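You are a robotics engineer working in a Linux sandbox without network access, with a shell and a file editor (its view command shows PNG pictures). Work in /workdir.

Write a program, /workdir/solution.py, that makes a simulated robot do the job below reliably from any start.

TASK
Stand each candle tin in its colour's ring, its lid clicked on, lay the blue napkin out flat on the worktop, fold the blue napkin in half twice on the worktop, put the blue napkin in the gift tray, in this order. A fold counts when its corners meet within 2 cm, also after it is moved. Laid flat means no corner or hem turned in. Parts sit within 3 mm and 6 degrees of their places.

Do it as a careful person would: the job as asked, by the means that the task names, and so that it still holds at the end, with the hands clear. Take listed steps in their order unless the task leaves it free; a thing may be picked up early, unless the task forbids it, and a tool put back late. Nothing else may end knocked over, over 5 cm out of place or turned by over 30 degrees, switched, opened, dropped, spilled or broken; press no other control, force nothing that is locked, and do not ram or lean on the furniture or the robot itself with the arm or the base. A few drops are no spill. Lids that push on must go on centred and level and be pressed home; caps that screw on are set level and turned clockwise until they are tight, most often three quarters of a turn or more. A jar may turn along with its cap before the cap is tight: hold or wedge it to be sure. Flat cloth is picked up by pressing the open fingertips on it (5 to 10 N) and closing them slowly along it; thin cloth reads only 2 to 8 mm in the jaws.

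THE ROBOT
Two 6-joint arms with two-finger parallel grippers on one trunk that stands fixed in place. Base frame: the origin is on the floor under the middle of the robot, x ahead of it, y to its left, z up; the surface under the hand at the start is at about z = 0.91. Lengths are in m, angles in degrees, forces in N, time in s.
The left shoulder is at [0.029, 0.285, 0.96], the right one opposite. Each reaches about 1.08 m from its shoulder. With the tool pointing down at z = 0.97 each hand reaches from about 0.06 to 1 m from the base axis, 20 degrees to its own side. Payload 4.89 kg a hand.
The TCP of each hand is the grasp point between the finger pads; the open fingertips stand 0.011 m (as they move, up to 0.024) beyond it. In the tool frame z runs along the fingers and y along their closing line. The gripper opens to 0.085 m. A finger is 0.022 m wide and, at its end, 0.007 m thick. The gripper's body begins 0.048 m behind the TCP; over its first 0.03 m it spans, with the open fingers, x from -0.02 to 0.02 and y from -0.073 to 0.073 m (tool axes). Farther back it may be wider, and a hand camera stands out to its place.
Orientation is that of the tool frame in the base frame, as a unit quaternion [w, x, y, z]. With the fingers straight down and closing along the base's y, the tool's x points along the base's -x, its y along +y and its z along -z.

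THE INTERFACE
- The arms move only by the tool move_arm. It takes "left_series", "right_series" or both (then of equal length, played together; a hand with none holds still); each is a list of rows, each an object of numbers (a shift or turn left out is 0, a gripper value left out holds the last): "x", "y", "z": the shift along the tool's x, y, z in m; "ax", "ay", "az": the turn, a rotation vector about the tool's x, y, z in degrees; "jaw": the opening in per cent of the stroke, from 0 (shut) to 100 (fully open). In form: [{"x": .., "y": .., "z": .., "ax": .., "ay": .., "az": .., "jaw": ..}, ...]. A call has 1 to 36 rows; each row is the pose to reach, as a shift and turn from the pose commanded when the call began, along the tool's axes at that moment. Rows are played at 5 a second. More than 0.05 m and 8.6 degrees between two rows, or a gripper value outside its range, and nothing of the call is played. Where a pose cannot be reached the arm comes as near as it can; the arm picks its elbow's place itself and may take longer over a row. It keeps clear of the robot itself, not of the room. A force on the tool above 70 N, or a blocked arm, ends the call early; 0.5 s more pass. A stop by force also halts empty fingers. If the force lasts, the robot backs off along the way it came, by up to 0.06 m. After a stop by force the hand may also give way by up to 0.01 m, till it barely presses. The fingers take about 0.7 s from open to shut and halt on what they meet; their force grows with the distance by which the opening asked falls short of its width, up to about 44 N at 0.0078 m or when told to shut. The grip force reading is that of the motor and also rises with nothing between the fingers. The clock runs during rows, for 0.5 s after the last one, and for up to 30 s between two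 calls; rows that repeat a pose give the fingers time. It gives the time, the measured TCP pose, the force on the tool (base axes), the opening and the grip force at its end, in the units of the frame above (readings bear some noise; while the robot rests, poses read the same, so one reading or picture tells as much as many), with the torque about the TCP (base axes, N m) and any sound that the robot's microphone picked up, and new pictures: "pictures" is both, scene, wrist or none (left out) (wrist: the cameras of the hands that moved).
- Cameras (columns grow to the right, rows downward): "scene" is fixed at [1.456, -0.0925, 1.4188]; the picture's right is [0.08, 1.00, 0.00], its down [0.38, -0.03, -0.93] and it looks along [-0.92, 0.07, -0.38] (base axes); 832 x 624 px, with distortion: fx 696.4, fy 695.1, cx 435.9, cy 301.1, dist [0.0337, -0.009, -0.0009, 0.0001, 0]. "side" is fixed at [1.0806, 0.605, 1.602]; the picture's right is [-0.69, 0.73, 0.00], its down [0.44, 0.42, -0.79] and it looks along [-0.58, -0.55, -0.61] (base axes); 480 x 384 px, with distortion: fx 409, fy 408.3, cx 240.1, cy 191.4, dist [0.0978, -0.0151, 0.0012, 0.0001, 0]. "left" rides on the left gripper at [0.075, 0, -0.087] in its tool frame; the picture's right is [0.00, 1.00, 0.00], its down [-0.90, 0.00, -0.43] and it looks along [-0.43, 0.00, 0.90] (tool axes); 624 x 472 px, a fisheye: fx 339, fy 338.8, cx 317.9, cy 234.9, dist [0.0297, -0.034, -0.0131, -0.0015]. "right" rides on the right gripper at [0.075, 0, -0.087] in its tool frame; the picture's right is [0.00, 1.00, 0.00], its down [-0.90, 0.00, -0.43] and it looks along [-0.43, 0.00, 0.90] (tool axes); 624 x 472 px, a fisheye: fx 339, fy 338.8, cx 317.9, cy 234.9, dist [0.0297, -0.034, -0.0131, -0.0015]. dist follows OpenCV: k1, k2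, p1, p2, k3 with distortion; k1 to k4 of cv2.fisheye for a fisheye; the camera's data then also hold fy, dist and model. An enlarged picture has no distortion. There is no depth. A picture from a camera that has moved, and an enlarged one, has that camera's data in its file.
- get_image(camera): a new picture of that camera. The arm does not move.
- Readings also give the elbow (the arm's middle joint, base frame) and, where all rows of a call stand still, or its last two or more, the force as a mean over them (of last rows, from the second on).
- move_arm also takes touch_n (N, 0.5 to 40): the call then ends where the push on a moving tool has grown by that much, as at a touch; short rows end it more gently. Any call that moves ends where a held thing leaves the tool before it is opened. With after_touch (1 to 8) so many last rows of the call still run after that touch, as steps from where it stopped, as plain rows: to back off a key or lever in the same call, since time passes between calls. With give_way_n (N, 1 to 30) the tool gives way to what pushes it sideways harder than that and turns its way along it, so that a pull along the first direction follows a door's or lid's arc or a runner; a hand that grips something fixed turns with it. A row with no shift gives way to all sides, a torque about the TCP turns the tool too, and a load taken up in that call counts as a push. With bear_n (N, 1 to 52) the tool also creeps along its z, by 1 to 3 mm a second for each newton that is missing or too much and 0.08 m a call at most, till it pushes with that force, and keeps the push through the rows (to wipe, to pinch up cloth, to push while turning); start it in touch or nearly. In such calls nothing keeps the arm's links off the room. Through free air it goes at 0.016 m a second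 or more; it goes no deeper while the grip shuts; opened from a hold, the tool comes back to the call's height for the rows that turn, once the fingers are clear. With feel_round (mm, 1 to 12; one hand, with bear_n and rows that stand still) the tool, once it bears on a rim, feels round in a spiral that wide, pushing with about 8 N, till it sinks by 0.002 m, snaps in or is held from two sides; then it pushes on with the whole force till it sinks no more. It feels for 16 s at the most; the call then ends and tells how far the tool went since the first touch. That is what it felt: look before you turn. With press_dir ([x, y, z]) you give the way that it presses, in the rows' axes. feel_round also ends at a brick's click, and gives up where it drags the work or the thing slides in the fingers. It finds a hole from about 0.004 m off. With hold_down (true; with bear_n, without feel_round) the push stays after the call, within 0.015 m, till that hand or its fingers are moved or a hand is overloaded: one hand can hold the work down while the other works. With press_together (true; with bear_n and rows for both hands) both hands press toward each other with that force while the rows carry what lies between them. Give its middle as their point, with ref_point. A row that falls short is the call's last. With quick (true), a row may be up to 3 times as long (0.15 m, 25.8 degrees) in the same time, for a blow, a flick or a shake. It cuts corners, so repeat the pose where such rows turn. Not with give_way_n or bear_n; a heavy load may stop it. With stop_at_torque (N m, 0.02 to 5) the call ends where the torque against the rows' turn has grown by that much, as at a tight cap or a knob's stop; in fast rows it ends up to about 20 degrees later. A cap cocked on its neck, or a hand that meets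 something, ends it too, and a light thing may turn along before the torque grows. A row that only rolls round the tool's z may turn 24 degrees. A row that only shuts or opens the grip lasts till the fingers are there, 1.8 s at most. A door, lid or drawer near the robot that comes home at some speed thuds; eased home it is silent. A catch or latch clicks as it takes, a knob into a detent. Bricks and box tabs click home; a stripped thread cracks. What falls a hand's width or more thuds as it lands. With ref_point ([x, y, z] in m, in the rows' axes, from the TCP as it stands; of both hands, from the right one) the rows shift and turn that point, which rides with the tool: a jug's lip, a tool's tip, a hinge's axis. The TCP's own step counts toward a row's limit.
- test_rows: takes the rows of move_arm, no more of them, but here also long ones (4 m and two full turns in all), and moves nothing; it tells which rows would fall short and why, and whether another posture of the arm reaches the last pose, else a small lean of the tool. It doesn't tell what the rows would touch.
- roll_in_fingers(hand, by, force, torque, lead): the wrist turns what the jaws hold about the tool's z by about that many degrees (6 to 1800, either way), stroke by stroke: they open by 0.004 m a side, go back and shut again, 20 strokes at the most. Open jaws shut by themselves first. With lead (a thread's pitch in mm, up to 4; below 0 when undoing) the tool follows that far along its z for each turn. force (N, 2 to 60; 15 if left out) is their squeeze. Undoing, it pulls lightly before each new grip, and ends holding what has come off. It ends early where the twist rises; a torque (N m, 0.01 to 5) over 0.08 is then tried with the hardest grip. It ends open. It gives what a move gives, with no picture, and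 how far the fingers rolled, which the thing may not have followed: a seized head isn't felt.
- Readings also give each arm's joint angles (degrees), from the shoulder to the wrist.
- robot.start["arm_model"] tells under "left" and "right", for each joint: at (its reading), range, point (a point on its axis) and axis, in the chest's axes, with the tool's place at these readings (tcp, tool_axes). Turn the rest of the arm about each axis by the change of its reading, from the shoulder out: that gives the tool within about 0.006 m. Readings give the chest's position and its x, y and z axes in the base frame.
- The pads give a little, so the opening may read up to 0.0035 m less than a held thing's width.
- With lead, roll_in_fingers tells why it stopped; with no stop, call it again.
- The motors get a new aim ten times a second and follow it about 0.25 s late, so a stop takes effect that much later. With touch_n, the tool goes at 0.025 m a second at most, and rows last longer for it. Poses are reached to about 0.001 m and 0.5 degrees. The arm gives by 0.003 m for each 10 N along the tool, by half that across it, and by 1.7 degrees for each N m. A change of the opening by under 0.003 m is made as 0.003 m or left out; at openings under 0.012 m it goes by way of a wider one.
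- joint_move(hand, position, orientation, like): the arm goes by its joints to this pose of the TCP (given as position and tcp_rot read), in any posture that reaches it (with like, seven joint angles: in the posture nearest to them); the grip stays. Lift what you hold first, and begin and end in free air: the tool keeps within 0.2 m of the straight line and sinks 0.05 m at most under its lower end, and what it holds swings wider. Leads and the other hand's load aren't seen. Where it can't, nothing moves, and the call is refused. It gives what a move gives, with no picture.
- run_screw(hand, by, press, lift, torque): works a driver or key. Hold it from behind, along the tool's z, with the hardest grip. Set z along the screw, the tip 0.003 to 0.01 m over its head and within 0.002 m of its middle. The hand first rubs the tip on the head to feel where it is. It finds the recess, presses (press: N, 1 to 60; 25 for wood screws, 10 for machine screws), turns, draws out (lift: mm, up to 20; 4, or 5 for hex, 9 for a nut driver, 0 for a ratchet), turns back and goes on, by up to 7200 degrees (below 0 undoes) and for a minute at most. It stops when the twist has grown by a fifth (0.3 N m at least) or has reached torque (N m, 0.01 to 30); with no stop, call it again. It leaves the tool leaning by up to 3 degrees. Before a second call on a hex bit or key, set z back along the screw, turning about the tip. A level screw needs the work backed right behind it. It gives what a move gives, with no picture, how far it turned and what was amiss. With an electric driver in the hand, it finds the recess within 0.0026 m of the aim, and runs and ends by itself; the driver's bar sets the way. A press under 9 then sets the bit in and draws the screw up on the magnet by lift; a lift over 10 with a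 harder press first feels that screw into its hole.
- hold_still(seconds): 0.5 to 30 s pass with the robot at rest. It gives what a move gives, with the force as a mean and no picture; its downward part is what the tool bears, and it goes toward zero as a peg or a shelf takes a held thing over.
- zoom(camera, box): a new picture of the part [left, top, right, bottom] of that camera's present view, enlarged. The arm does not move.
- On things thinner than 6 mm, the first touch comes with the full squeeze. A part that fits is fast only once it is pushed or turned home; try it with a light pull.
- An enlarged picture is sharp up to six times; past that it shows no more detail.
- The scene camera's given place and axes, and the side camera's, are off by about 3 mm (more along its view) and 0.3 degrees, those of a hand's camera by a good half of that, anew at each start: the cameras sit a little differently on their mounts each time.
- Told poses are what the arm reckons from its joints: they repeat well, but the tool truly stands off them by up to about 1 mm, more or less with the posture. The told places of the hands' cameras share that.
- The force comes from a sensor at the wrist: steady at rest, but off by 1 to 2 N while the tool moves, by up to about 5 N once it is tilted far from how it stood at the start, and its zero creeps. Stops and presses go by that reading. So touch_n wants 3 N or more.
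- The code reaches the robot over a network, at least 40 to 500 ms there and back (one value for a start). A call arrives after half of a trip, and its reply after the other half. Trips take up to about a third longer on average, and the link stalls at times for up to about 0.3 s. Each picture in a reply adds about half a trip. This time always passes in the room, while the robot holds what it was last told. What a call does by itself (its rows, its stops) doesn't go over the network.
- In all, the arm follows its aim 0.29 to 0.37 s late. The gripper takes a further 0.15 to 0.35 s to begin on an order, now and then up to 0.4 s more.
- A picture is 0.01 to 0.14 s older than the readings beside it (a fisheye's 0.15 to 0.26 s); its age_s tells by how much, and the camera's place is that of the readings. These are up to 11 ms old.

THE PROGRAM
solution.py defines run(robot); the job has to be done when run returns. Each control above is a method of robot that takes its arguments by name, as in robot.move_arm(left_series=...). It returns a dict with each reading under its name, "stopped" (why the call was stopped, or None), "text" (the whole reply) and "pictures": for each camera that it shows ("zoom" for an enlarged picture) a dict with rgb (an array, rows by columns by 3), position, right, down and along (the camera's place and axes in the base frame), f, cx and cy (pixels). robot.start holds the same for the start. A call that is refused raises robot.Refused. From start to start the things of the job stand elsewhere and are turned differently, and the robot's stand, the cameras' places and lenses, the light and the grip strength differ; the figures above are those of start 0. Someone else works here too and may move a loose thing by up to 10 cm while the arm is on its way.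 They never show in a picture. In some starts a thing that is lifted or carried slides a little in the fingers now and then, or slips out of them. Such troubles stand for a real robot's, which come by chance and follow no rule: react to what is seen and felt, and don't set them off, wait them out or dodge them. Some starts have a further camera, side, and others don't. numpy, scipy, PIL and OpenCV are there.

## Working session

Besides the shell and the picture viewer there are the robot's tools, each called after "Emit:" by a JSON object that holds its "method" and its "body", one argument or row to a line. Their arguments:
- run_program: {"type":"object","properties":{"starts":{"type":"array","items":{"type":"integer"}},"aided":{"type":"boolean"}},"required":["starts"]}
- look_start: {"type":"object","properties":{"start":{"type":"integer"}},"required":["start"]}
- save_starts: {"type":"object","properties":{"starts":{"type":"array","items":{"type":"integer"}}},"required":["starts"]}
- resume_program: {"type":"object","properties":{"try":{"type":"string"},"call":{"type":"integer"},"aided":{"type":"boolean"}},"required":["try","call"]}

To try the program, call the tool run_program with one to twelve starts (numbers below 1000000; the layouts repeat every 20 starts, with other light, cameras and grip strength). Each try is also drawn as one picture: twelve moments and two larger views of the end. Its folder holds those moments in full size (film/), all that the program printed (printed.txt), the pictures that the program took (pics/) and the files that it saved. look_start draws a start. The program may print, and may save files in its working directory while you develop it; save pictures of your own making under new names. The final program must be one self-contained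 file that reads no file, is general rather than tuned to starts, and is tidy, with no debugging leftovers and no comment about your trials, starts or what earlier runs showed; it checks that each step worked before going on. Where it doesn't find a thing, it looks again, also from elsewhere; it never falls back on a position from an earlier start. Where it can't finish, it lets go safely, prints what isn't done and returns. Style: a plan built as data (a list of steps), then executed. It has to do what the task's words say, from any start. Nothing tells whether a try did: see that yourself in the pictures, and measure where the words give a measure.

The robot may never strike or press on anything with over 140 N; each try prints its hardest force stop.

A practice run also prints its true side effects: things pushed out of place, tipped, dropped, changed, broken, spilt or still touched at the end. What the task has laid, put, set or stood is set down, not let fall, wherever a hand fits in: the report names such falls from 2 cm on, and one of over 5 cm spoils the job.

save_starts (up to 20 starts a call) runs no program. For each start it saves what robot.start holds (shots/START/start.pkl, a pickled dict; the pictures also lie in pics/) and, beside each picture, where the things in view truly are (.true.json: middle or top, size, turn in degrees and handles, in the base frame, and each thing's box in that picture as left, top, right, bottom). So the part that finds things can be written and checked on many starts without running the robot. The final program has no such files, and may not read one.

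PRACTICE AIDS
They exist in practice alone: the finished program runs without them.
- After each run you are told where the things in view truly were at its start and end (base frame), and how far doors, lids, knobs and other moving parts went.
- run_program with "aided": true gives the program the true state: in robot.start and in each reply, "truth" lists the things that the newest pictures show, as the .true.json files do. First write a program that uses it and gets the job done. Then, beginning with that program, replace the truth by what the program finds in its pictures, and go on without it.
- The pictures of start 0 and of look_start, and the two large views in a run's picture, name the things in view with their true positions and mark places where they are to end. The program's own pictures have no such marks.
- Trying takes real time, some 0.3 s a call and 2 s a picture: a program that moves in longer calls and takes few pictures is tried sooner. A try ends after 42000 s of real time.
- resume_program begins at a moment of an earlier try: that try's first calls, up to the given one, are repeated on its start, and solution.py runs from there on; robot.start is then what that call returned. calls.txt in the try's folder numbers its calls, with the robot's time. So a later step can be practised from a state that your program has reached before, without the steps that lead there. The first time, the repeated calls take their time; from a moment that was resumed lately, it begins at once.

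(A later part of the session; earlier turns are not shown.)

Emit:
{"method": "run_program", "body": {
  "starts": [1040,1041,1042,1043,1044,1045,1046,1047,1048,1049,1050,1051]
}}

```text
start 1040: the program ran to its end; ended at 602 s after 276 calls; force stops 0; side effects: none; picture: runs/041_start1040/film.png
truly, at the start (base frame, m): candle tin middle [0.53, -0.453, 0.927], turned -87.0 degrees; candle tin middle [0.504, -0.334, 0.927], turned 94.0 degrees; candle tin middle [0.674, -0.12, 0.927], turned -10.0 degrees; candle tin middle [0.695, -0.254, 0.927], turned 95.0 degrees; tin lid middle [0.529, -0.182, 0.916], turned -97.0 degrees; tin lid middle [0.582, -0.378, 0.916], turned -171.0 degrees; tin lid middle [0.614, -0.256, 0.916], turned -176.0 degrees; tin lid middle [0.674, -0.404, 0.916], turned 171.0 degrees; blue napkin middle [0.613, 0.075, 0.928], its own corners [[0.638, 0.116, 0.911], [0.683, 0.031, 0.911], [0.551, -0.025, 0.911], [0.521, 0.184, 0.911]], 30% lying open; worktop top [0.85, 0.12, 0.91], turned -90.0 degrees; gift tray top [0.605, 0.364, 0.914], turned -90.0 degrees; gift tray middle [0.605, 0.44, 0.922], turned -90.0 degrees
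truly, at the end (base frame, m): candle tin middle [0.652, 0.574, 0.932], turned -89.0 degrees; candle tin middle [0.649, 0.502, 0.932], turned 101.0 degrees; candle tin middle [0.558, 0.577, 0.932], turned -12.0 degrees; candle tin middle [0.556, 0.505, 0.932], turned 95.0 degrees; tin lid middle [0.652, 0.574, 0.945], turned -98.0 degrees; tin lid middle [0.556, 0.505, 0.945], turned -170.0 degrees; tin lid middle [0.558, 0.577, 0.945], turned -170.0 degrees; tin lid middle [0.649, 0.502, 0.945], turned 170.0 degrees; blue napkin middle [0.596, 0.37, 0.918], its own corners [[0.525, 0.3, 0.916], [0.529, 0.3, 0.925], [0.521, 0.304, 0.92], [0.529, 0.297, 0.917]], 26% lying open; worktop top [0.85, 0.12, 0.91], turned -90.0 degrees; gift tray top [0.598, 0.366, 0.914], turned -92.0 degrees; gift tray middle [0.6, 0.442, 0.922], turned -92.0 degrees; whelk shell middle [0.76, 0.372, 0.923], turned 64.0 degrees; cockle shell middle [0.76, 0.422, 0.921], turned -74.0 degrees; scallop shell middle [0.776, 0.316, 0.919], turned -134.0 degrees; scallop shell middle [0.768, 0.488, 0.92], turned -86.0 degrees
truly, parts that move: kitchen scale tare button slides from 0 (shut) to 2 (open) mm: -0 at the start, -0 to -0 on the way, -0 at the end; top linen drawer unit drawer slides from 0 (shut) to 475 (open) mm: -0 at the start, -0 to -0 on the way, -0 at the end; second linen drawer unit drawer slides from 0 (shut) to 475 (open) mm: 0 at the start, 0 to 0 on the way, 0 at the end; right glassware cupboard door turns from 0 (shut) to 94 (open) degrees: 0 at the start, 0 to 0 on the way, 0 at the end
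done: the gift tray found
done: the right camera calibrated
done: the teal tin stood in its ring
done: the orange tin stood in its ring
done: the purple tin stood in its ring
done: the pink tin stood in its ring
done: the lid clicked onto the teal tin
done: the lid clicked onto the orange tin
done: the lid clicked onto the purple tin
done: the lid clicked onto the pink tin
done: the napkin laid out flat
done: the napkin folded once
done: the napkin folded twice
done: the napkin put in the tray

start 1041: the program ran to its end; ended at 653 s after 307 calls; force stops 0; side effects: none; picture: runs/041_start1041/film.png
truly, at the start (base frame, m): candle tin middle [0.621, -0.212, 0.927], turned 77.0 degrees; candle tin middle [0.581, -0.293, 0.927], turned 34.0 degrees; candle tin middle [0.832, -0.076, 0.927], turned 98.0 degrees; candle tin middle [0.669, -0.129, 0.927], turned 7.0 degrees; tin lid middle [0.572, -0.41, 0.916], turned -17.0 degrees; tin lid middle [0.571, -0.492, 0.916], turned 94.0 degrees; tin lid middle [0.702, -0.411, 0.916], turned -97.0 degrees; tin lid middle [0.729, -0.494, 0.916], turned 25.0 degrees; blue napkin middle [0.651, 0.013, 0.926], its own corners [[0.681, 0.071, 0.911], [0.717, -0.03, 0.911], [0.608, -0.084, 0.914], [0.569, 0.126, 0.911]], 29% lying open; worktop top [0.9, 0.12, 0.91], turned -90.0 degrees; gift tray top [0.655, 0.364, 0.914], turned -90.0 degrees; gift tray middle [0.655, 0.44, 0.922], turned -90.0 degrees
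truly, at the end (base frame, m): candle tin middle [0.703, 0.572, 0.932], turned 77.0 degrees; candle tin middle [0.703, 0.5, 0.932], turned 33.0 degrees; candle tin middle [0.609, 0.573, 0.932], turned 98.0 degrees; candle tin middle [0.609, 0.502, 0.932], turned 7.0 degrees; tin lid middle [0.703, 0.572, 0.945], turned 34.0 degrees; tin lid middle [0.609, 0.502, 0.945], turned 94.0 degrees; tin lid middle [0.609, 0.573, 0.945], turned -89.0 degrees; tin lid middle [0.703, 0.5, 0.945], turned 25.0 degrees; blue napkin middle [0.648, 0.358, 0.918], its own corners [[0.575, 0.29, 0.916], [0.576, 0.293, 0.922], [0.571, 0.296, 0.92], [0.578, 0.29, 0.917]], 26% lying open; worktop top [0.9, 0.12, 0.91], turned -90.0 degrees; gift tray top [0.655, 0.364, 0.914], turned -90.0 degrees; gift tray middle [0.655, 0.44, 0.922], turned -90.0 degrees; whelk shell middle [0.81, 0.372, 0.923], turned 64.0 degrees; cockle shell middle [0.81, 0.422, 0.921], turned -74.0 degrees; scallop shell middle [0.826, 0.316, 0.919], turned -134.0 degrees; scallop shell middle [0.818, 0.488, 0.92], turned -86.0 degrees
truly, parts that move: kitchen scale tare button slides from 0 (shut) to 2 (open) mm: -0 at the start, -0 to -0 on the way, -0 at the end; top linen drawer unit drawer slides from 0 (shut) to 475 (open) mm: -0 at the start, -0 to -0 on the way, -0 at the end
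done: the gift tray found
done: the right camera calibrated
done: the teal tin stood in its ring
done: the orange tin stood in its ring
done: the purple tin stood in its ring
done: the pink tin stood in its ring
done: the lid clicked onto the teal tin
trouble with "the lid clicked onto the orange tin": the fingers did not close on it
done: the lid clicked onto the orange tin
done: the lid clicked onto the purple tin
done: the lid clicked onto the pink tin
done: the napkin laid out flat
done: the napkin folded once
done: the napkin folded twice
trouble with "the napkin put in the tray": the fingers did not take its end cleanly
done: the napkin put in the tray

start 1042: the program ran to its end; ended at 546 s after 270 calls; force stops 0; side effects: none; picture: runs/041_start1042/film.png
truly, at the start (base frame, m): candle tin middle [0.471, -0.304, 0.927], turned -1.0 degrees; candle tin middle [0.487, -0.403, 0.927], turned -79.0 degrees; candle tin middle [0.596, -0.226, 0.927], turned 100.0 degrees; candle tin middle [0.63, -0.377, 0.927], turned 138.0 degrees; tin lid middle [0.523, -0.505, 0.916], turned -105.0 degrees; tin lid middle [0.462, -0.605, 0.916], turned -31.0 degrees; tin lid middle [0.63, -0.483, 0.916], turned 169.0 degrees; tin lid middle [0.615, -0.579, 0.916], turned -132.0 degrees; blue napkin middle [0.568, -0.054, 0.927], its own corners [[0.59, -0.031, 0.911], [0.615, -0.126, 0.911], [0.52, -0.135, 0.911], [0.504, 0.062, 0.911]], 30% lying open; worktop top [0.8, 0.02, 0.91], turned -90.0 degrees; gift tray top [0.555, 0.264, 0.914], turned -90.0 degrees; tea towel middle [0.79, -0.425, 0.913], its own corners [[0.676, -0.592, 0.911], [0.681, -0.59, 0.913], [0.68, -0.583, 0.914], [0.68, -0.579, 0.916]], 27% lying open; gift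 tray middle [0.555, 0.34, 0.922], turned -90.0 degrees; scallop shell middle [0.726, 0.216, 0.919], turned -134.0 degrees; whelk shell middle [0.71, 0.272, 0.923], turned 64.0 degrees; top linen drawer unit drawer middle [0.642, -0.355, 0.776], slid to -0.0 (shut 0.0, open 0.475)
truly, at the end (base frame, m): candle tin middle [0.604, 0.473, 0.932], turned -1.0 degrees; candle tin middle [0.603, 0.401, 0.932], turned -79.0 degrees; candle tin middle [0.509, 0.474, 0.932], turned 100.0 degrees; candle tin middle [0.51, 0.401, 0.932], turned 137.0 degrees; tin lid middle [0.509, 0.474, 0.945], turned -105.0 degrees; tin lid middle [0.603, 0.401, 0.945], turned -33.0 degrees; tin lid middle [0.604, 0.473, 0.945], turned 168.0 degrees; tin lid middle [0.51, 0.401, 0.945], turned -131.0 degrees; blue napkin middle [0.557, 0.259, 0.918], its own corners [[0.488, 0.191, 0.916], [0.484, 0.191, 0.928], [0.482, 0.193, 0.92], [0.491, 0.193, 0.917]], 26% lying open; worktop top [0.8, 0.02, 0.91], turned -90.0 degrees; gift tray top [0.556, 0.264, 0.914], turned -90.0 degrees; gift tray middle [0.556, 0.34, 0.922], turned -90.0 degrees; whelk shell middle [0.71, 0.272, 0.923], turned 64.0 degrees; cockle shell middle [0.71, 0.322, 0.921], turned -74.0 degrees; scallop shell middle [0.726, 0.216, 0.919], turned -134.0 degrees; scallop shell middle [0.718, 0.388, 0.92], turned -86.0 degrees
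truly, parts that move: top linen drawer unit drawer slides from 0 (shut) to 475 (open) mm: -0 at the start, -0 to -0 on the way, -0 at the end; kitchen scale tare button slides from 0 (shut) to 2 (open) mm: -0 at the start, -0 to -0 on the way, -0 at the end
done: the gift tray found
done: the right camera calibrated
done: the teal tin stood in its ring
done: the orange tin stood in its ring
done: the purple tin stood in its ring
done: the pink tin stood in its ring
done: the lid clicked onto the teal tin
done: the lid clicked onto the orange tin
done: the lid clicked onto the purple tin
done: the lid clicked onto the pink tin
done: the napkin laid out flat
done: the napkin folded once
done: the napkin folded twice
done: the napkin put in the tray

start 1043: the program ran to its end; ended at 588 s after 270 calls; force stops 0; side effects: none; picture: runs/041_start1043/film.png
truly, at the start (base frame, m): candle tin middle [0.619, -0.154, 0.927], turned -116.0 degrees; candle tin middle [0.581, -0.239, 0.927], turned 129.0 degrees; candle tin middle [0.707, -0.15, 0.927], turned 179.0 degrees; candle tin middle [0.711, -0.231, 0.927], turned 145.0 degrees; tin lid middle [0.567, -0.336, 0.916], turned -94.0 degrees; tin lid middle [0.599, -0.452, 0.916], turned 166.0 degrees; tin lid middle [0.72, -0.352, 0.916], turned -64.0 degrees; tin lid middle [0.726, -0.453, 0.916], turned 92.0 degrees; blue napkin middle [0.674, 0.081, 0.924], its own corners [[0.713, 0.114, 0.911], [0.737, 0.02, 0.911], [0.607, 0.001, 0.911], [0.626, 0.218, 0.911]], 31% lying open; worktop top [0.9, 0.17, 0.91], turned -90.0 degrees; gift tray top [0.655, 0.414, 0.914], turned -90.0 degrees; top linen drawer unit drawer middle [0.742, -0.205, 0.776], slid to -0.0 (shut 0.0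, open 0.475); tea towel middle [0.89, -0.275, 0.913], its own corners [[0.776, -0.442, 0.911], [0.781, -0.44, 0.913], [0.78, -0.433, 0.914], [0.78, -0.429, 0.916]], 27% lying open
truly, at the end (base frame, m): candle tin middle [0.703, 0.623, 0.932], turned -117.0 degrees; candle tin middle [0.702, 0.55, 0.932], turned 128.0 degrees; candle tin middle [0.609, 0.624, 0.932], turned -151.0 degrees; candle tin middle [0.609, 0.551, 0.932], turned 145.0 degrees; tin lid middle [0.703, 0.623, 0.945], turned -94.0 degrees; tin lid middle [0.702, 0.55, 0.945], turned 166.0 degrees; tin lid middle [0.609, 0.624, 0.945], turned -63.0 degrees; tin lid middle [0.609, 0.551, 0.945], turned 92.0 degrees; blue napkin middle [0.651, 0.41, 0.918], its own corners [[0.583, 0.345, 0.916], [0.578, 0.341, 0.919], [0.571, 0.344, 0.918], [0.588, 0.343, 0.917]], 26% lying open; worktop top [0.9, 0.17, 0.91], turned -90.0 degrees; gift tray top [0.655, 0.414, 0.914], turned -90.0 degrees; gift tray middle [0.655, 0.49, 0.922], turned -90.0 degrees; whelk shell middle [0.81, 0.422, 0.923], turned 64.0 degrees; cockle shell middle [0.81, 0.472, 0.921], turned -74.0 degrees; scallop shell middle [0.826, 0.366, 0.919], turned -134.0 degrees; scallop shell middle [0.818, 0.538, 0.92], turned -86.0 degrees
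truly, parts that move: top linen drawer unit drawer slides from 0 (shut) to 475 (open) mm: -0 at the start, -0 to -0 on the way, -0 at the end; kitchen scale tare button slides from 0 (shut) to 2 (open) mm: -0 at the start, -0 to -0 on the way, -0 at the end
done: the gift tray found
done: the right camera calibrated
done: the teal tin stood in its ring
done: the orange tin stood in its ring
done: the purple tin stood in its ring
done: the pink tin stood in its ring
done: the lid clicked onto the teal tin
done: the lid clicked onto the orange tin
done: the lid clicked onto the purple tin
done: the lid clicked onto the pink tin
done: the napkin laid out flat
done: the napkin folded once
done: the napkin folded twice
done: the napkin put in the tray

start 1044: the program ran to its end; ended at 602 s after 281 calls; force stops 0; side effects: none; picture: runs/041_start1044/film.png
truly, at the start (base frame, m): candle tin middle [0.617, -0.143, 0.927], turned 99.0 degrees; candle tin middle [0.681, -0.27, 0.927], turned -58.0 degrees; candle tin middle [0.87, -0.086, 0.927], turned -103.0 degrees; candle tin middle [0.775, -0.306, 0.927], turned -32.0 degrees; tin lid middle [0.637, -0.356, 0.916], turned -95.0 degrees; tin lid middle [0.647, -0.498, 0.916], turned 29.0 degrees; tin lid middle [0.734, -0.385, 0.916], turned -91.0 degrees; tin lid middle [0.735, -0.478, 0.916], turned 178.0 degrees; blue napkin middle [0.761, 0.002, 0.927], its own corners [[0.781, 0.041, 0.911], [0.82, -0.043, 0.911], [0.726, -0.092, 0.911], [0.669, 0.101, 0.911]], 29% lying open; worktop top [0.95, 0.12, 0.91], turned -90.0 degrees; gift tray top [0.705, 0.364, 0.914], turned -90.0 degrees
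truly, at the end (base frame, m): candle tin middle [0.753, 0.574, 0.932], turned 99.0 degrees; candle tin middle [0.753, 0.501, 0.932], turned -57.0 degrees; candle tin middle [0.659, 0.573, 0.932], turned -102.0 degrees; candle tin middle [0.659, 0.501, 0.932], turned -32.0 degrees; tin lid middle [0.753, 0.574, 0.945], turned -94.0 degrees; tin lid middle [0.753, 0.501, 0.945], turned 30.0 degrees; tin lid middle [0.659, 0.573, 0.945], turned -91.0 degrees; tin lid middle [0.659, 0.501, 0.945], turned 179.0 degrees; blue napkin middle [0.697, 0.356, 0.918], its own corners [[0.626, 0.288, 0.916], [0.618, 0.295, 0.925], [0.612, 0.3, 0.919], [0.631, 0.289, 0.917]], 27% lying open; worktop top [0.95, 0.12, 0.91], turned -90.0 degrees; gift tray top [0.705, 0.364, 0.914], turned -90.0 degrees; gift tray middle [0.706, 0.44, 0.922], turned -90.0 degrees; whelk shell middle [0.861, 0.372, 0.923], turned 64.0 degrees; cockle shell middle [0.86, 0.422, 0.921], turned -74.0 degrees; scallop shell middle [0.876, 0.316, 0.919], turned -134.0 degrees; scallop shell middle [0.868, 0.488, 0.92], turned -86.0 degrees
truly, parts that move: kitchen scale tare button slides from 0 (shut) to 2 (open) mm: -0 at the start, -0 to -0 on the way, -0 at the end; top linen drawer unit drawer slides from 0 (shut) to 475 (open) mm: -0 at the start, -0 to -0 on the way, -0 at the end; second linen drawer unit drawer slides from 0 (shut) to 475 (open) mm: 0 at the start, 0 to 0 on the way, 0 at the end; right glassware cupboard door turns from 0 (shut) to 94 (open) degrees: 0 at the start, 0 to 0 on the way, 0 at the end
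done: the gift tray found
done: the right camera calibrated
done: the teal tin stood in its ring
done: the orange tin stood in its ring
done: the purple tin stood in its ring
done: the pink tin stood in its ring
done: the lid clicked onto the teal tin
done: the lid clicked onto the orange tin
done: the lid clicked onto the purple tin
done: the lid clicked onto the pink tin
done: the napkin laid out flat
done: the napkin folded once
done: the napkin folded twice
done: the napkin put in the tray

start 1045: the program ran to its end; ended at 606 s after 288 calls; force stops 0; side effects: none; picture: runs/041_start1045/film.png
truly, at the start (base frame, m): candle tin middle [0.603, -0.361, 0.927], turned 167.0 degrees; candle tin middle [0.597, -0.454, 0.927], turned 135.0 degrees; candle tin middle [0.757, -0.227, 0.927], turned -35.0 degrees; candle tin middle [0.709, -0.373, 0.927], turned 35.0 degrees; tin lid middle [0.682, -0.494, 0.916], turned 12.0 degrees; tin lid middle [0.631, -0.595, 0.916], turned 29.0 degrees; tin lid middle [0.765, -0.457, 0.916], turned -172.0 degrees; tin lid middle [0.764, -0.583, 0.916], turned -133.0 degrees; blue napkin middle [0.721, -0.024, 0.924], its own corners [[0.763, 0.006, 0.911], [0.793, -0.084, 0.911], [0.615, -0.101, 0.911], [0.669, 0.106, 0.911]], 33% lying open; worktop top [0.95, 0.02, 0.91], turned -90.0 degrees; gift tray top [0.705, 0.264, 0.914], turned -90.0 degrees
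truly, at the end (base frame, m): candle tin middle [0.753, 0.472, 0.932], turned 167.0 degrees; candle tin middle [0.752, 0.401, 0.932], turned 135.0 degrees; candle tin middle [0.659, 0.472, 0.932], turned -34.0 degrees; candle tin middle [0.659, 0.4, 0.932], turned 34.0 degrees; tin lid middle [0.659, 0.472, 0.945], turned 12.0 degrees; tin lid middle [0.752, 0.401, 0.945], turned 29.0 degrees; tin lid middle [0.753, 0.472, 0.945], turned -171.0 degrees; tin lid middle [0.659, 0.4, 0.945], turned -133.0 degrees; blue napkin middle [0.699, 0.26, 0.918], its own corners [[0.627, 0.187, 0.916], [0.633, 0.189, 0.92], [0.628, 0.193, 0.919], [0.63, 0.187, 0.917]], 26% lying open; worktop top [0.95, 0.02, 0.91], turned -90.0 degrees; gift tray top [0.705, 0.264, 0.914], turned -90.0 degrees; gift tray middle [0.705, 0.34, 0.922], turned -90.0 degrees; whelk shell middle [0.861, 0.272, 0.923], turned 64.0 degrees; cockle shell middle [0.86, 0.322, 0.921], turned -74.0 degrees; scallop shell middle [0.876, 0.216, 0.919], turned -134.0 degrees; scallop shell middle [0.868, 0.388, 0.92], turned -86.0 degrees
truly, parts that move: kitchen scale tare button slides from 0 (shut) to 2 (open) mm: -0 at the start, -0 to -0 on the way, -0 at the end; top linen drawer unit drawer slides from 0 (shut) to 475 (open) mm: -0 at the start, -0 to -0 on the way, -0 at the end; second linen drawer unit drawer slides from 0 (shut) to 475 (open) mm: 0 at the start, 0 to 0 on the way, 0 at the end; right glassware cupboard door turns from 0 (shut) to 94 (open) degrees: 0 at the start, 0 to 0 on the way, 0 at the end
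done: the gift tray found
done: the right camera calibrated
done: the teal tin stood in its ring
done: the orange tin stood in its ring
done: the purple tin stood in its ring
done: the pink tin stood in its ring
done: the lid clicked onto the teal tin
done: the lid clicked onto the orange tin
done: the lid clicked onto the purple tin
done: the lid clicked onto the pink tin
done: the napkin laid out flat
done: the napkin folded once
done: the napkin folded twice
done: the napkin put in the tray

start 1046: the program ran to its end; ended at 655 s after 321 calls; force stops 0; side effects: none; picture: runs/041_start1046/film.png
truly, at the start (base frame, m): candle tin middle [0.783, -0.285, 0.927], turned 84.0 degrees; candle tin middle [0.651, -0.307, 0.927], turned 97.0 degrees; candle tin middle [0.623, -0.214, 0.927], turned 63.0 degrees; candle tin middle [0.874, -0.149, 0.927], turned -120.0 degrees; tin lid middle [0.619, -0.398, 0.916], turned -101.0 degrees; tin lid middle [0.607, -0.479, 0.916], turned 0.0 degrees; tin lid middle [0.768, -0.392, 0.916], turned -60.0 degrees; tin lid middle [0.773, -0.533, 0.916], turned -52.0 degrees; blue napkin middle [0.716, -0.011, 0.928], its own corners [[0.758, 0.026, 0.911], [0.791, -0.034, 0.911], [0.619, -0.075, 0.911], [0.641, 0.078, 0.911]], 29% lying open; worktop top [0.95, 0.07, 0.91], turned -90.0 degrees; gift tray top [0.705, 0.314, 0.914], turned -90.0 degrees
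truly, at the end (base frame, m): candle tin middle [0.754, 0.522, 0.932], turned 83.0 degrees; candle tin middle [0.753, 0.45, 0.932], turned 97.0 degrees; candle tin middle [0.659, 0.524, 0.932], turned 59.0 degrees; candle tin middle [0.66, 0.451, 0.932], turned -120.0 degrees; tin lid middle [0.659, 0.524, 0.945], turned -145.0 degrees; tin lid middle [0.66, 0.451, 0.945], turned 0.0 degrees; tin lid middle [0.754, 0.522, 0.945], turned -60.0 degrees; tin lid middle [0.753, 0.45, 0.945], turned -52.0 degrees; blue napkin middle [0.699, 0.309, 0.917], its own corners [[0.628, 0.238, 0.917], [0.633, 0.239, 0.924], [0.627, 0.242, 0.923], [0.63, 0.245, 0.921]], 25% lying open; worktop top [0.95, 0.07, 0.91], turned -90.0 degrees; gift tray top [0.706, 0.314, 0.914], turned -90.0 degrees; gift tray middle [0.706, 0.39, 0.922], turned -90.0 degrees; whelk shell middle [0.861, 0.322, 0.923], turned 64.0 degrees; cockle shell middle [0.86, 0.372, 0.921], turned -74.0 degrees; scallop shell middle [0.876, 0.266, 0.919], turned -134.0 degrees; scallop shell middle [0.868, 0.438, 0.92], turned -86.0 degrees
truly, parts that move: kitchen scale tare button slides from 0 (shut) to 2 (open) mm: -0 at the start, -0 to -0 on the way, -0 at the end; top linen drawer unit drawer slides from 0 (shut) to 475 (open) mm: -0 at the start, -0 to -0 on the way, -0 at the end; right glassware cupboard door turns from 0 (shut) to 94 (open) degrees: 0 at the start, 0 to 0 on the way, 0 at the end
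done: the gift tray found
done: the right camera calibrated
done: the teal tin stood in its ring
trouble with "the orange tin stood in its ring": stopped in row 5 (right hand): the held thing left the tool
done: the orange tin stood in its ring
done: the purple tin stood in its ring
done: the pink tin stood in its ring
done: the lid clicked onto the teal tin
done: the lid clicked onto the orange tin
done: the lid clicked onto the purple tin
done: the lid clicked onto the pink tin
done: the napkin laid out flat
done: the napkin folded once
done: the napkin folded twice
done: the napkin put in the tray

start 1047: the program ran to its end; ended at 660 s after 311 calls; force stops 0; side effects: none; picture: runs/041_start1047/film.png
truly, at the start (base frame, m): candle tin middle [0.502, -0.166, 0.927], turned 44.0 degrees; candle tin middle [0.541, -0.283, 0.927], turned 179.0 degrees; candle tin middle [0.683, -0.153, 0.927], turned -151.0 degrees; candle tin middle [0.665, -0.25, 0.927], turned -171.0 degrees; tin lid middle [0.535, -0.359, 0.916], turned -86.0 degrees; tin lid middle [0.51, -0.497, 0.916], turned -85.0 degrees; tin lid middle [0.68, -0.368, 0.916], turned -55.0 degrees; tin lid middle [0.588, -0.487, 0.916], turned -79.0 degrees; blue napkin middle [0.624, 0.022, 0.924], its own corners [[0.65, 0.06, 0.911], [0.703, -0.018, 0.911], [0.595, -0.08, 0.911], [0.525, 0.096, 0.911]], 33% lying open; worktop top [0.85, 0.12, 0.91], turned -90.0 degrees; gift tray top [0.605, 0.364, 0.914], turned -90.0 degrees; tea towel middle [0.84, -0.325, 0.913], its own corners [[0.726, -0.492, 0.911], [0.731, -0.49, 0.913], [0.73, -0.484, 0.914], [0.73, -0.479, 0.916]], 27% lying open; top linen drawer unit drawer middle [0.692, -0.255, 0.776], slid to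 -0.0 (shut 0.0, open 0.475)
truly, at the end (base frame, m): candle tin middle [0.654, 0.574, 0.932], turned 44.0 degrees; candle tin middle [0.654, 0.502, 0.932], turned -131.0 degrees; candle tin middle [0.56, 0.574, 0.932], turned -150.0 degrees; candle tin middle [0.56, 0.502, 0.932], turned -171.0 degrees; tin lid middle [0.654, 0.574, 0.945], turned -86.0 degrees; tin lid middle [0.654, 0.502, 0.945], turned -85.0 degrees; tin lid middle [0.56, 0.574, 0.945], turned -55.0 degrees; tin lid middle [0.56, 0.502, 0.945], turned -79.0 degrees; blue napkin middle [0.606, 0.364, 0.918], its own corners [[0.539, 0.29, 0.916], [0.538, 0.292, 0.923], [0.533, 0.296, 0.921], [0.544, 0.289, 0.916]], 27% lying open; worktop top [0.85, 0.12, 0.91], turned -90.0 degrees; gift tray top [0.606, 0.364, 0.914], turned -90.0 degrees; gift tray middle [0.606, 0.44, 0.922], turned -90.0 degrees; whelk shell middle [0.761, 0.372, 0.923], turned 64.0 degrees; cockle shell middle [0.76, 0.422, 0.921], turned -74.0 degrees; scallop shell middle [0.776, 0.316, 0.919], turned -134.0 degrees; scallop shell middle [0.768, 0.488, 0.92], turned -86.0 degrees
truly, parts that move: top linen drawer unit drawer slides from 0 (shut) to 475 (open) mm: -0 at the start, -0 to -0 on the way, -0 at the end; kitchen scale tare button slides from 0 (shut) to 2 (open) mm: -0 at the start, -0 to -0 on the way, -0 at the end; second linen drawer unit drawer slides from 0 (shut) to 475 (open) mm: 0 at the start, 0 to 0 on the way, 0 at the end; right glassware cupboard door turns from 0 (shut) to 94 (open) degrees: 0 at the start, 0 to 0 on the way, 0 at the end
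done: the gift tray found
done: the right camera calibrated
done: the teal tin stood in its ring
done: the orange tin stood in its ring
done: the purple tin stood in its ring
done: the pink tin stood in its ring
done: the lid clicked onto the teal tin
done: the lid clicked onto the orange tin
done: the lid clicked onto the purple tin
done: the lid clicked onto the pink tin
trouble with "the napkin laid out flat": the fingers did not take the cloth
done: the napkin laid out flat
done: the napkin folded once
done: the napkin folded twice
done: the napkin put in the tray

start 1048: the program ran to its end; ended at 635 s after 289 calls; force stops 0; side effects: none; picture: runs/041_start1048/film.png
truly, at the start (base frame, m): candle tin middle [0.753, -0.185, 0.927], turned -71.0 degrees; candle tin middle [0.662, -0.31, 0.927], turned -109.0 degrees; candle tin middle [0.726, -0.451, 0.927], turned 125.0 degrees; candle tin middle [0.758, -0.3, 0.927], turned 8.0 degrees; tin lid middle [0.628, -0.183, 0.916], turned -115.0 degrees; tin lid middle [0.602, -0.531, 0.916], turned -3.0 degrees; tin lid middle [0.629, -0.426, 0.916], turned 156.0 degrees; tin lid middle [0.716, -0.548, 0.916], turned 172.0 degrees; blue napkin middle [0.727, 0.007, 0.928], its own corners [[0.766, 0.037, 0.911], [0.792, -0.05, 0.911], [0.629, -0.049, 0.911], [0.708, 0.143, 0.911]], 31% lying open; worktop top [0.95, 0.07, 0.91], turned -90.0 degrees; gift tray top [0.705, 0.314, 0.914], turned -90.0 degrees; gift tray middle [0.705, 0.39, 0.922], turned -90.0 degrees; whelk shell middle [0.861, 0.322, 0.923], turned 64.0 degrees
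truly, at the end (base frame, m): candle tin middle [0.754, 0.523, 0.932], turned -41.0 degrees; candle tin middle [0.753, 0.452, 0.932], turned -78.0 degrees; candle tin middle [0.66, 0.523, 0.932], turned 155.0 degrees; candle tin middle [0.659, 0.452, 0.932], turned 36.0 degrees; tin lid middle [0.754, 0.523, 0.945], turned -115.0 degrees; tin lid middle [0.659, 0.452, 0.945], turned -4.0 degrees; tin lid middle [0.66, 0.523, 0.945], turned 156.0 degrees; tin lid middle [0.753, 0.452, 0.945], turned 172.0 degrees; blue napkin middle [0.706, 0.313, 0.918], its own corners [[0.641, 0.241, 0.916], [0.638, 0.241, 0.922], [0.632, 0.244, 0.918], [0.645, 0.238, 0.917]], 27% lying open; worktop top [0.95, 0.07, 0.91], turned -90.0 degrees; gift tray top [0.706, 0.314, 0.914], turned -90.0 degrees; gift tray middle [0.706, 0.39, 0.922], turned -90.0 degrees; whelk shell middle [0.861, 0.322, 0.923], turned 64.0 degrees; cockle shell middle [0.86, 0.372, 0.921], turned -74.0 degrees; scallop shell middle [0.876, 0.266, 0.919], turned -134.0 degrees; scallop shell middle [0.868, 0.438, 0.92], turned -86.0 degrees
truly, parts that move: kitchen scale tare button slides from 0 (shut) to 2 (open) mm: -0 at the start, -0 to -0 on the way, -0 at the end; top linen drawer unit drawer slides from 0 (shut) to 475 (open) mm: -0 at the start, -0 to -0 on the way, -0 at the end; second linen drawer unit drawer slides from 0 (shut) to 475 (open) mm: 0 at the start, 0 to 0 on the way, 0 at the end
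done: the gift tray found
done: the right camera calibrated
done: the teal tin stood in its ring
done: the orange tin stood in its ring
trouble with "the purple tin stood in its ring": the fingers did not close on it
done: the purple tin stood in its ring
done: the pink tin stood in its ring
done: the lid clicked onto the teal tin
done: the lid clicked onto the orange tin
done: the lid clicked onto the purple tin
done: the lid clicked onto the pink tin
done: the napkin laid out flat
done: the napkin folded once
done: the napkin folded twice
done: the napkin put in the tray

start 1049: the program ran to its end; ended at 655 s after 279 calls; force stops 0; side effects: none; picture: runs/041_start1049/film.png
truly, at the start (base frame, m): candle tin middle [0.682, -0.409, 0.927], turned 85.0 degrees; candle tin middle [0.539, -0.246, 0.927], turned 98.0 degrees; candle tin middle [0.638, -0.218, 0.927], turned -27.0 degrees; candle tin middle [0.647, -0.332, 0.927], turned 77.0 degrees; tin lid middle [0.511, -0.439, 0.916], turned -95.0 degrees; tin lid middle [0.531, -0.543, 0.916], turned -24.0 degrees; tin lid middle [0.522, -0.337, 0.916], turned 34.0 degrees; tin lid middle [0.67, -0.499, 0.916], turned -166.0 degrees; blue napkin middle [0.621, -0.003, 0.927], its own corners [[0.664, 0.032, 0.911], [0.684, -0.045, 0.911], [0.535, -0.08, 0.911], [0.592, 0.128, 0.911]], 32% lying open; worktop top [0.85, 0.07, 0.91], turned -90.0 degrees; gift tray top [0.605, 0.314, 0.914], turned -90.0 degrees
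truly, at the end (base frame, m): candle tin middle [0.652, 0.523, 0.932], turned 125.0 degrees; candle tin middle [0.652, 0.451, 0.932], turned 99.0 degrees; candle tin middle [0.56, 0.523, 0.932], turned -28.0 degrees; candle tin middle [0.559, 0.451, 0.932], turned 78.0 degrees; tin lid middle [0.56, 0.523, 0.945], turned -95.0 degrees; tin lid middle [0.652, 0.451, 0.945], turned -24.0 degrees; tin lid middle [0.652, 0.523, 0.945], turned 35.0 degrees; tin lid middle [0.559, 0.451, 0.945], turned -166.0 degrees; blue napkin middle [0.6, 0.311, 0.918], its own corners [[0.525, 0.242, 0.916], [0.537, 0.239, 0.921], [0.529, 0.243, 0.92], [0.53, 0.242, 0.917]], 25% lying open; worktop top [0.85, 0.07, 0.91], turned -90.0 degrees; gift tray top [0.606, 0.314, 0.914], turned -90.0 degrees; gift tray middle [0.606, 0.39, 0.922], turned -90.0 degrees; whelk shell middle [0.761, 0.322, 0.923], turned 64.0 degrees; cockle shell middle [0.76, 0.372, 0.921], turned -74.0 degrees; scallop shell middle [0.776, 0.266, 0.919], turned -134.0 degrees; scallop shell middle [0.768, 0.438, 0.92], turned -86.0 degrees
truly, parts that move: kitchen scale tare button slides from 0 (shut) to 2 (open) mm: -0 at the start, -0 to -0 on the way, -0 at the end; top linen drawer unit drawer slides from 0 (shut) to 475 (open) mm: -0 at the start, -0 to -0 on the way, -0 at the end
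done: the gift tray found
done: the right camera calibrated
done: the teal tin stood in its ring
done: the orange tin stood in its ring
done: the purple tin stood in its ring
done: the pink tin stood in its ring
done: the lid clicked onto the teal tin
done: the lid clicked onto the orange tin
done: the lid clicked onto the purple tin
done: the lid clicked onto the pink tin
done: the napkin laid out flat
done: the napkin folded once
done: the napkin folded twice
done: the napkin put in the tray

start 1050: the program ran to its end; ended at 489 s after 252 calls; force stops 0; side effects: none; picture: runs/041_start1050/film.png
truly, at the start (base frame, m): candle tin middle [0.49, -0.288, 0.927], turned -105.0 degrees; candle tin middle [0.498, -0.188, 0.927], turned -84.0 degrees; candle tin middle [0.568, -0.209, 0.927], turned 94.0 degrees; candle tin middle [0.591, -0.331, 0.927], turned 177.0 degrees; tin lid middle [0.607, -0.117, 0.916], turned -175.0 degrees; tin lid middle [0.456, -0.504, 0.916], turned -32.0 degrees; tin lid middle [0.514, -0.37, 0.916], turned -20.0 degrees; tin lid middle [0.603, -0.488, 0.916], turned 137.0 degrees; blue napkin middle [0.56, 0.049, 0.928], its own corners [[0.581, 0.083, 0.911], [0.63, -0.01, 0.911], [0.54, -0.048, 0.911], [0.447, 0.133, 0.911]], 31% lying open; worktop top [0.8, 0.12, 0.91], turned -90.0 degrees; gift tray top [0.555, 0.364, 0.914], turned -90.0 degrees; gift tray middle [0.555, 0.44, 0.922], turned -90.0 degrees; whelk shell middle [0.711, 0.372, 0.923], turned 64.0 degrees; scallop shell middle [0.726, 0.316, 0.919], turned -134.0 degrees; cockle shell middle [0.71, 0.422, 0.921], turned -74.0 degrees; whelk shell middle [0.785, 0.325, 0.926], turned 69.0 degrees
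truly, at the end (base frame, m): candle tin middle [0.604, 0.573, 0.932], turned -105.0 degrees; candle tin middle [0.603, 0.502, 0.932], turned -84.0 degrees; candle tin middle [0.509, 0.574, 0.932], turned 164.0 degrees; candle tin middle [0.51, 0.501, 0.932], turned 176.0 degrees; tin lid middle [0.604, 0.573, 0.945], turned -175.0 degrees; tin lid middle [0.603, 0.502, 0.945], turned -32.0 degrees; tin lid middle [0.509, 0.574, 0.945], turned -20.0 degrees; tin lid middle [0.51, 0.501, 0.945], turned 137.0 degrees; blue napkin middle [0.555, 0.365, 0.918], its own corners [[0.488, 0.289, 0.916], [0.492, 0.293, 0.927], [0.486, 0.297, 0.921], [0.495, 0.289, 0.916]], 27% lying open; worktop top [0.8, 0.12, 0.91], turned -90.0 degrees; gift tray top [0.556, 0.364, 0.914], turned -90.0 degrees; gift tray middle [0.556, 0.44, 0.922], turned -90.0 degrees; whelk shell middle [0.711, 0.372, 0.923], turned 64.0 degrees; cockle shell middle [0.71, 0.422, 0.921], turned -74.0 degrees; scallop shell middle [0.726, 0.316, 0.919], turned -134.0 degrees; scallop shell middle [0.718, 0.488, 0.92], turned -86.0 degrees
truly, parts that move: kitchen scale tare button slides from 0 (shut) to 2 (open) mm: -0 at the start, -0 to -0 on the way, -0 at the end; top linen drawer unit drawer slides from 0 (shut) to 475 (open) mm: -0 at the start, -0 to -0 on the way, -0 at the end; second linen drawer unit drawer slides from 0 (shut) to 475 (open) mm: 0 at the start, 0 to 0 on the way, 0 at the end; right glassware cupboard door turns from 0 (shut) to 94 (open) degrees: 0 at the start, 0 to 0 on the way, 0 at the end
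done: the gift tray found
done: the right camera calibrated
done: the teal tin stood in its ring
done: the orange tin stood in its ring
done: the purple tin stood in its ring
done: the pink tin stood in its ring
done: the lid clicked onto the teal tin
done: the lid clicked onto the orange tin
done: the lid clicked onto the purple tin
done: the lid clicked onto the pink tin
done: the napkin laid out flat
done: the napkin folded once
done: the napkin folded twice
done: the napkin put in the tray

start 1051: the program ran to its end; ended at 670 s after 338 calls; force stops 0; side effects: none; picture: runs/041_start1051/film.png
truly, at the start (base frame, m): candle tin middle [0.468, -0.319, 0.927], turned 105.0 degrees; candle tin middle [0.428, -0.458, 0.927], turned 81.0 degrees; candle tin middle [0.65, -0.268, 0.927], turned -97.0 degrees; candle tin middle [0.585, -0.436, 0.927], turned 41.0 degrees; tin lid middle [0.422, -0.549, 0.916], turned -92.0 degrees; tin lid middle [0.459, -0.627, 0.916], turned -83.0 degrees; tin lid middle [0.575, -0.546, 0.916], turned -88.0 degrees; tin lid middle [0.578, -0.624, 0.916], turned 165.0 degrees; blue napkin middle [0.518, -0.104, 0.927], its own corners [[0.544, -0.044, 0.911], [0.589, -0.129, 0.911], [0.486, -0.196, 0.911], [0.417, 0.0, 0.911]], 35% lying open; worktop top [0.75, -0.03, 0.91], turned -90.0 degrees; gift tray top [0.505, 0.214, 0.914], turned -90.0 degrees; gift tray middle [0.505, 0.29, 0.922], turned -90.0 degrees; scallop shell middle [0.676, 0.166, 0.919], turned -134.0 degrees; whelk shell middle [0.66, 0.222, 0.923], turned 64.0 degrees; white washing-up bowl middle [0.655, -0.926, 0.796], turned -90.0 degrees
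truly, at the end (base frame, m): candle tin middle [0.554, 0.422, 0.932], turned 103.0 degrees; candle tin middle [0.554, 0.351, 0.932], turned 80.0 degrees; candle tin middle [0.46, 0.423, 0.932], turned -99.0 degrees; candle tin middle [0.46, 0.351, 0.932], turned 34.0 degrees; tin lid middle [0.46, 0.423, 0.945], turned -82.0 degrees; tin lid middle [0.554, 0.351, 0.945], turned -79.0 degrees; tin lid middle [0.554, 0.422, 0.945], turned -34.0 degrees; tin lid middle [0.46, 0.351, 0.945], turned 167.0 degrees; blue napkin middle [0.505, 0.214, 0.918], its own corners [[0.442, 0.141, 0.916], [0.433, 0.143, 0.92], [0.431, 0.144, 0.917], [0.445, 0.14, 0.917]], 27% lying open; worktop top [0.75, -0.03, 0.91], turned -90.0 degrees; gift tray top [0.506, 0.214, 0.914], turned -90.0 degrees; gift tray middle [0.506, 0.29, 0.922], turned -90.0 degrees; whelk shell middle [0.661, 0.222, 0.923], turned 64.0 degrees; cockle shell middle [0.66, 0.272, 0.921], turned -74.0 degrees; scallop shell middle [0.675, 0.167, 0.919], turned -134.0 degrees; scallop shell middle [0.668, 0.338, 0.92], turned -86.0 degrees
truly, parts that move: kitchen scale tare button slides from 0 (shut) to 2 (open) mm: -0 at the start, -0 to -0 on the way, -0 at the end; top linen drawer unit drawer slides from 0 (shut) to 475 (open) mm: -0 at the start, -0 to -0 on the way, -0 at the end
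done: the gift tray found
done: the right camera calibrated
done: the teal tin stood in its ring
done: the orange tin stood in its ring
done: the purple tin stood in its ring
done: the pink tin stood in its ring
done: the lid clicked onto the teal tin
done: the lid clicked onto the orange tin
done: the lid clicked onto the purple tin
trouble with "the lid clicked onto the pink tin": the fingers met something on the way down
done: the lid clicked onto the pink tin
trouble with "the napkin laid out flat": the fingers did not take the cloth
done: the napkin laid out flat
done: the napkin folded once
done: the napkin folded twice
done: the napkin put in the tray
```

```bash
cd /workdir && cat > dev/end041.txt <<'EOF'
1040 [[0.525, 0.3, 0.916], [0.529, 0.3, 0.925], [0.521, 0.304, 0.92], [0.529, 0.297, 0.917]]
1041 [[0.575, 0.29, 0.916], [0.576, 0.293, 0.922], [0.571, 0.296, 0.92], [0.578, 0.29, 0.917]]
1042 [[0.488, 0.191, 0.916], [0.484, 0.191, 0.928], [0.482, 0.193, 0.92], [0.491, 0.193, 0.917]]
1043 [[0.583, 0.345, 0.916], [0.578, 0.341, 0.919], [0.571, 0.344, 0.918], [0.588, 0.343, 0.917]]
1044 [[0.626, 0.288, 0.916], [0.618, 0.295, 0.925], [0.612, 0.3, 0.919], [0.631, 0.289, 0.917]]
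1045 [[0.627, 0.187, 0.916], [0.633, 0.189, 0.92], [0.628, 0.193, 0.919], [0.63, 0.187, 0.917]]
1046 [[0.628, 0.238, 0.917], [0.633, 0.239, 0.924], [0.627, 0.242, 0.923], [0.63, 0.245, 0.921]]
1047 [[0.539, 0.29, 0.916], [0.538, 0.292, 0.923], [0.533, 0.296, 0.921], [0.544, 0.289, 0.916]]
1048 [[0.641, 0.241, 0.916], [0.638, 0.241, 0.922], [0.632, 0.244, 0.918], [0.645, 0.238, 0.917]]
1049 [[0.525, 0.242, 0.916], [0.537, 0.239, 0.921], [0.529, 0.243, 0.92], [0.53, 0.242, 0.917]]
1050 [[0.488, 0.289, 0.916], [0.492, 0.293, 0.927], [0.486, 0.297, 0.921], [0.495, 0.289, 0.916]]
1051 [[0.442, 0.141, 0.916], [0.433, 0.143, 0.92], [0.431, 0.144, 0.917], [0.445, 0.14, 0.917]]
EOF
cat dev/corners.py; python dev/corners.py < dev/end041.txt; ls runs/041_start1044 runs/041_start1044/pics | head -80
```

```text
import sys,ast,numpy as np
for l in sys.stdin:
    s,c=l.split(' ',1); C=np.array(ast.literal_eval(c))*1000; D=np.linalg.norm(C[:,None]-C[None],axis=-1)
    print(s,'max %.0f'%D.max(),' '.join('%d%d:%.0f'%(a,b,D[a,b]) for a in range(4) for b in range(a+1,4)))
1040 max 11 01:10 02:7 03:5 12:10 13:9 23:11
1041 max 10 01:7 02:8 03:3 12:6 13:6 23:10
1042 max 13 01:13 02:7 03:4 12:8 13:13 23:9
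1043 max 17 01:7 02:12 03:5 12:8 13:10 23:17
1044 max 22 01:14 02:19 03:5 12:10 13:16 23:22
1045 max 7 01:7 02:7 03:3 12:6 13:5 23:7
1046 max 9 01:9 02:7 03:8 12:7 13:7 23:5
1047 max 14 01:7 02:10 03:5 12:7 13:10 23:14
1048 max 14 01:7 02:10 03:5 12:8 13:9 23:14
1049 max 13 01:13 02:6 03:5 12:9 13:9 23:3
1050 max 13 01:12 02:10 03:7 12:9 13:12 23:13
1051 max 15 01:10 02:11 03:3 12:4 13:13 23:15
runs/041_start1044:
calls.txt
film
film.png
pics
printed.txt
solution.py

runs/041_start1044/pics:
000_left.json
000_left.png
000_right.json
000_right.png
000_scene.json
000_scene.png
000_side.json
000_side.png
002_left.json
002_left.png
005_zoom.json
005_zoom.png
009_zoom.json
009_zoom.png
012_left.json
012_left.png
014_left.json
014_left.png
017_right.json
017_right.png
019_zoom.json
019_zoom.png
023_zoom.json
023_zoom.png
026_zoom.json
026_zoom.png
033_zoom.json
033_zoom.png
034_zoom.json
034_zoom.png
041_zoom.json
041_zoom.png
044_zoom.json
044_zoom.png
056_zoom.json
056_zoom.png
062_zoom.json
062_zoom.png
063_zoom.json
063_zoom.png
071_zoom.json
071_zoom.png
073_zoom.json
073_zoom.png
085_zoom.json
085_zoom.png
091_zoom.json
091_zoom.png
092_zoom.json
092_zoom.png
099_zoom.json
099_zoom.png
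101_zoom.json
101_zoom.png
112_zoom.json
112_zoom.png
118_zoom.json
118_zoom.png
119_zoom.json
119_zoom.png
126_zoom.json
126_zoom.png
128_zoom.json
128_zoom.png
139_zoom.json
139_zoom.png
145_zoom.json
145_zoom.png
146_zoom.json
146_zoom.png
154_zoom.json
```

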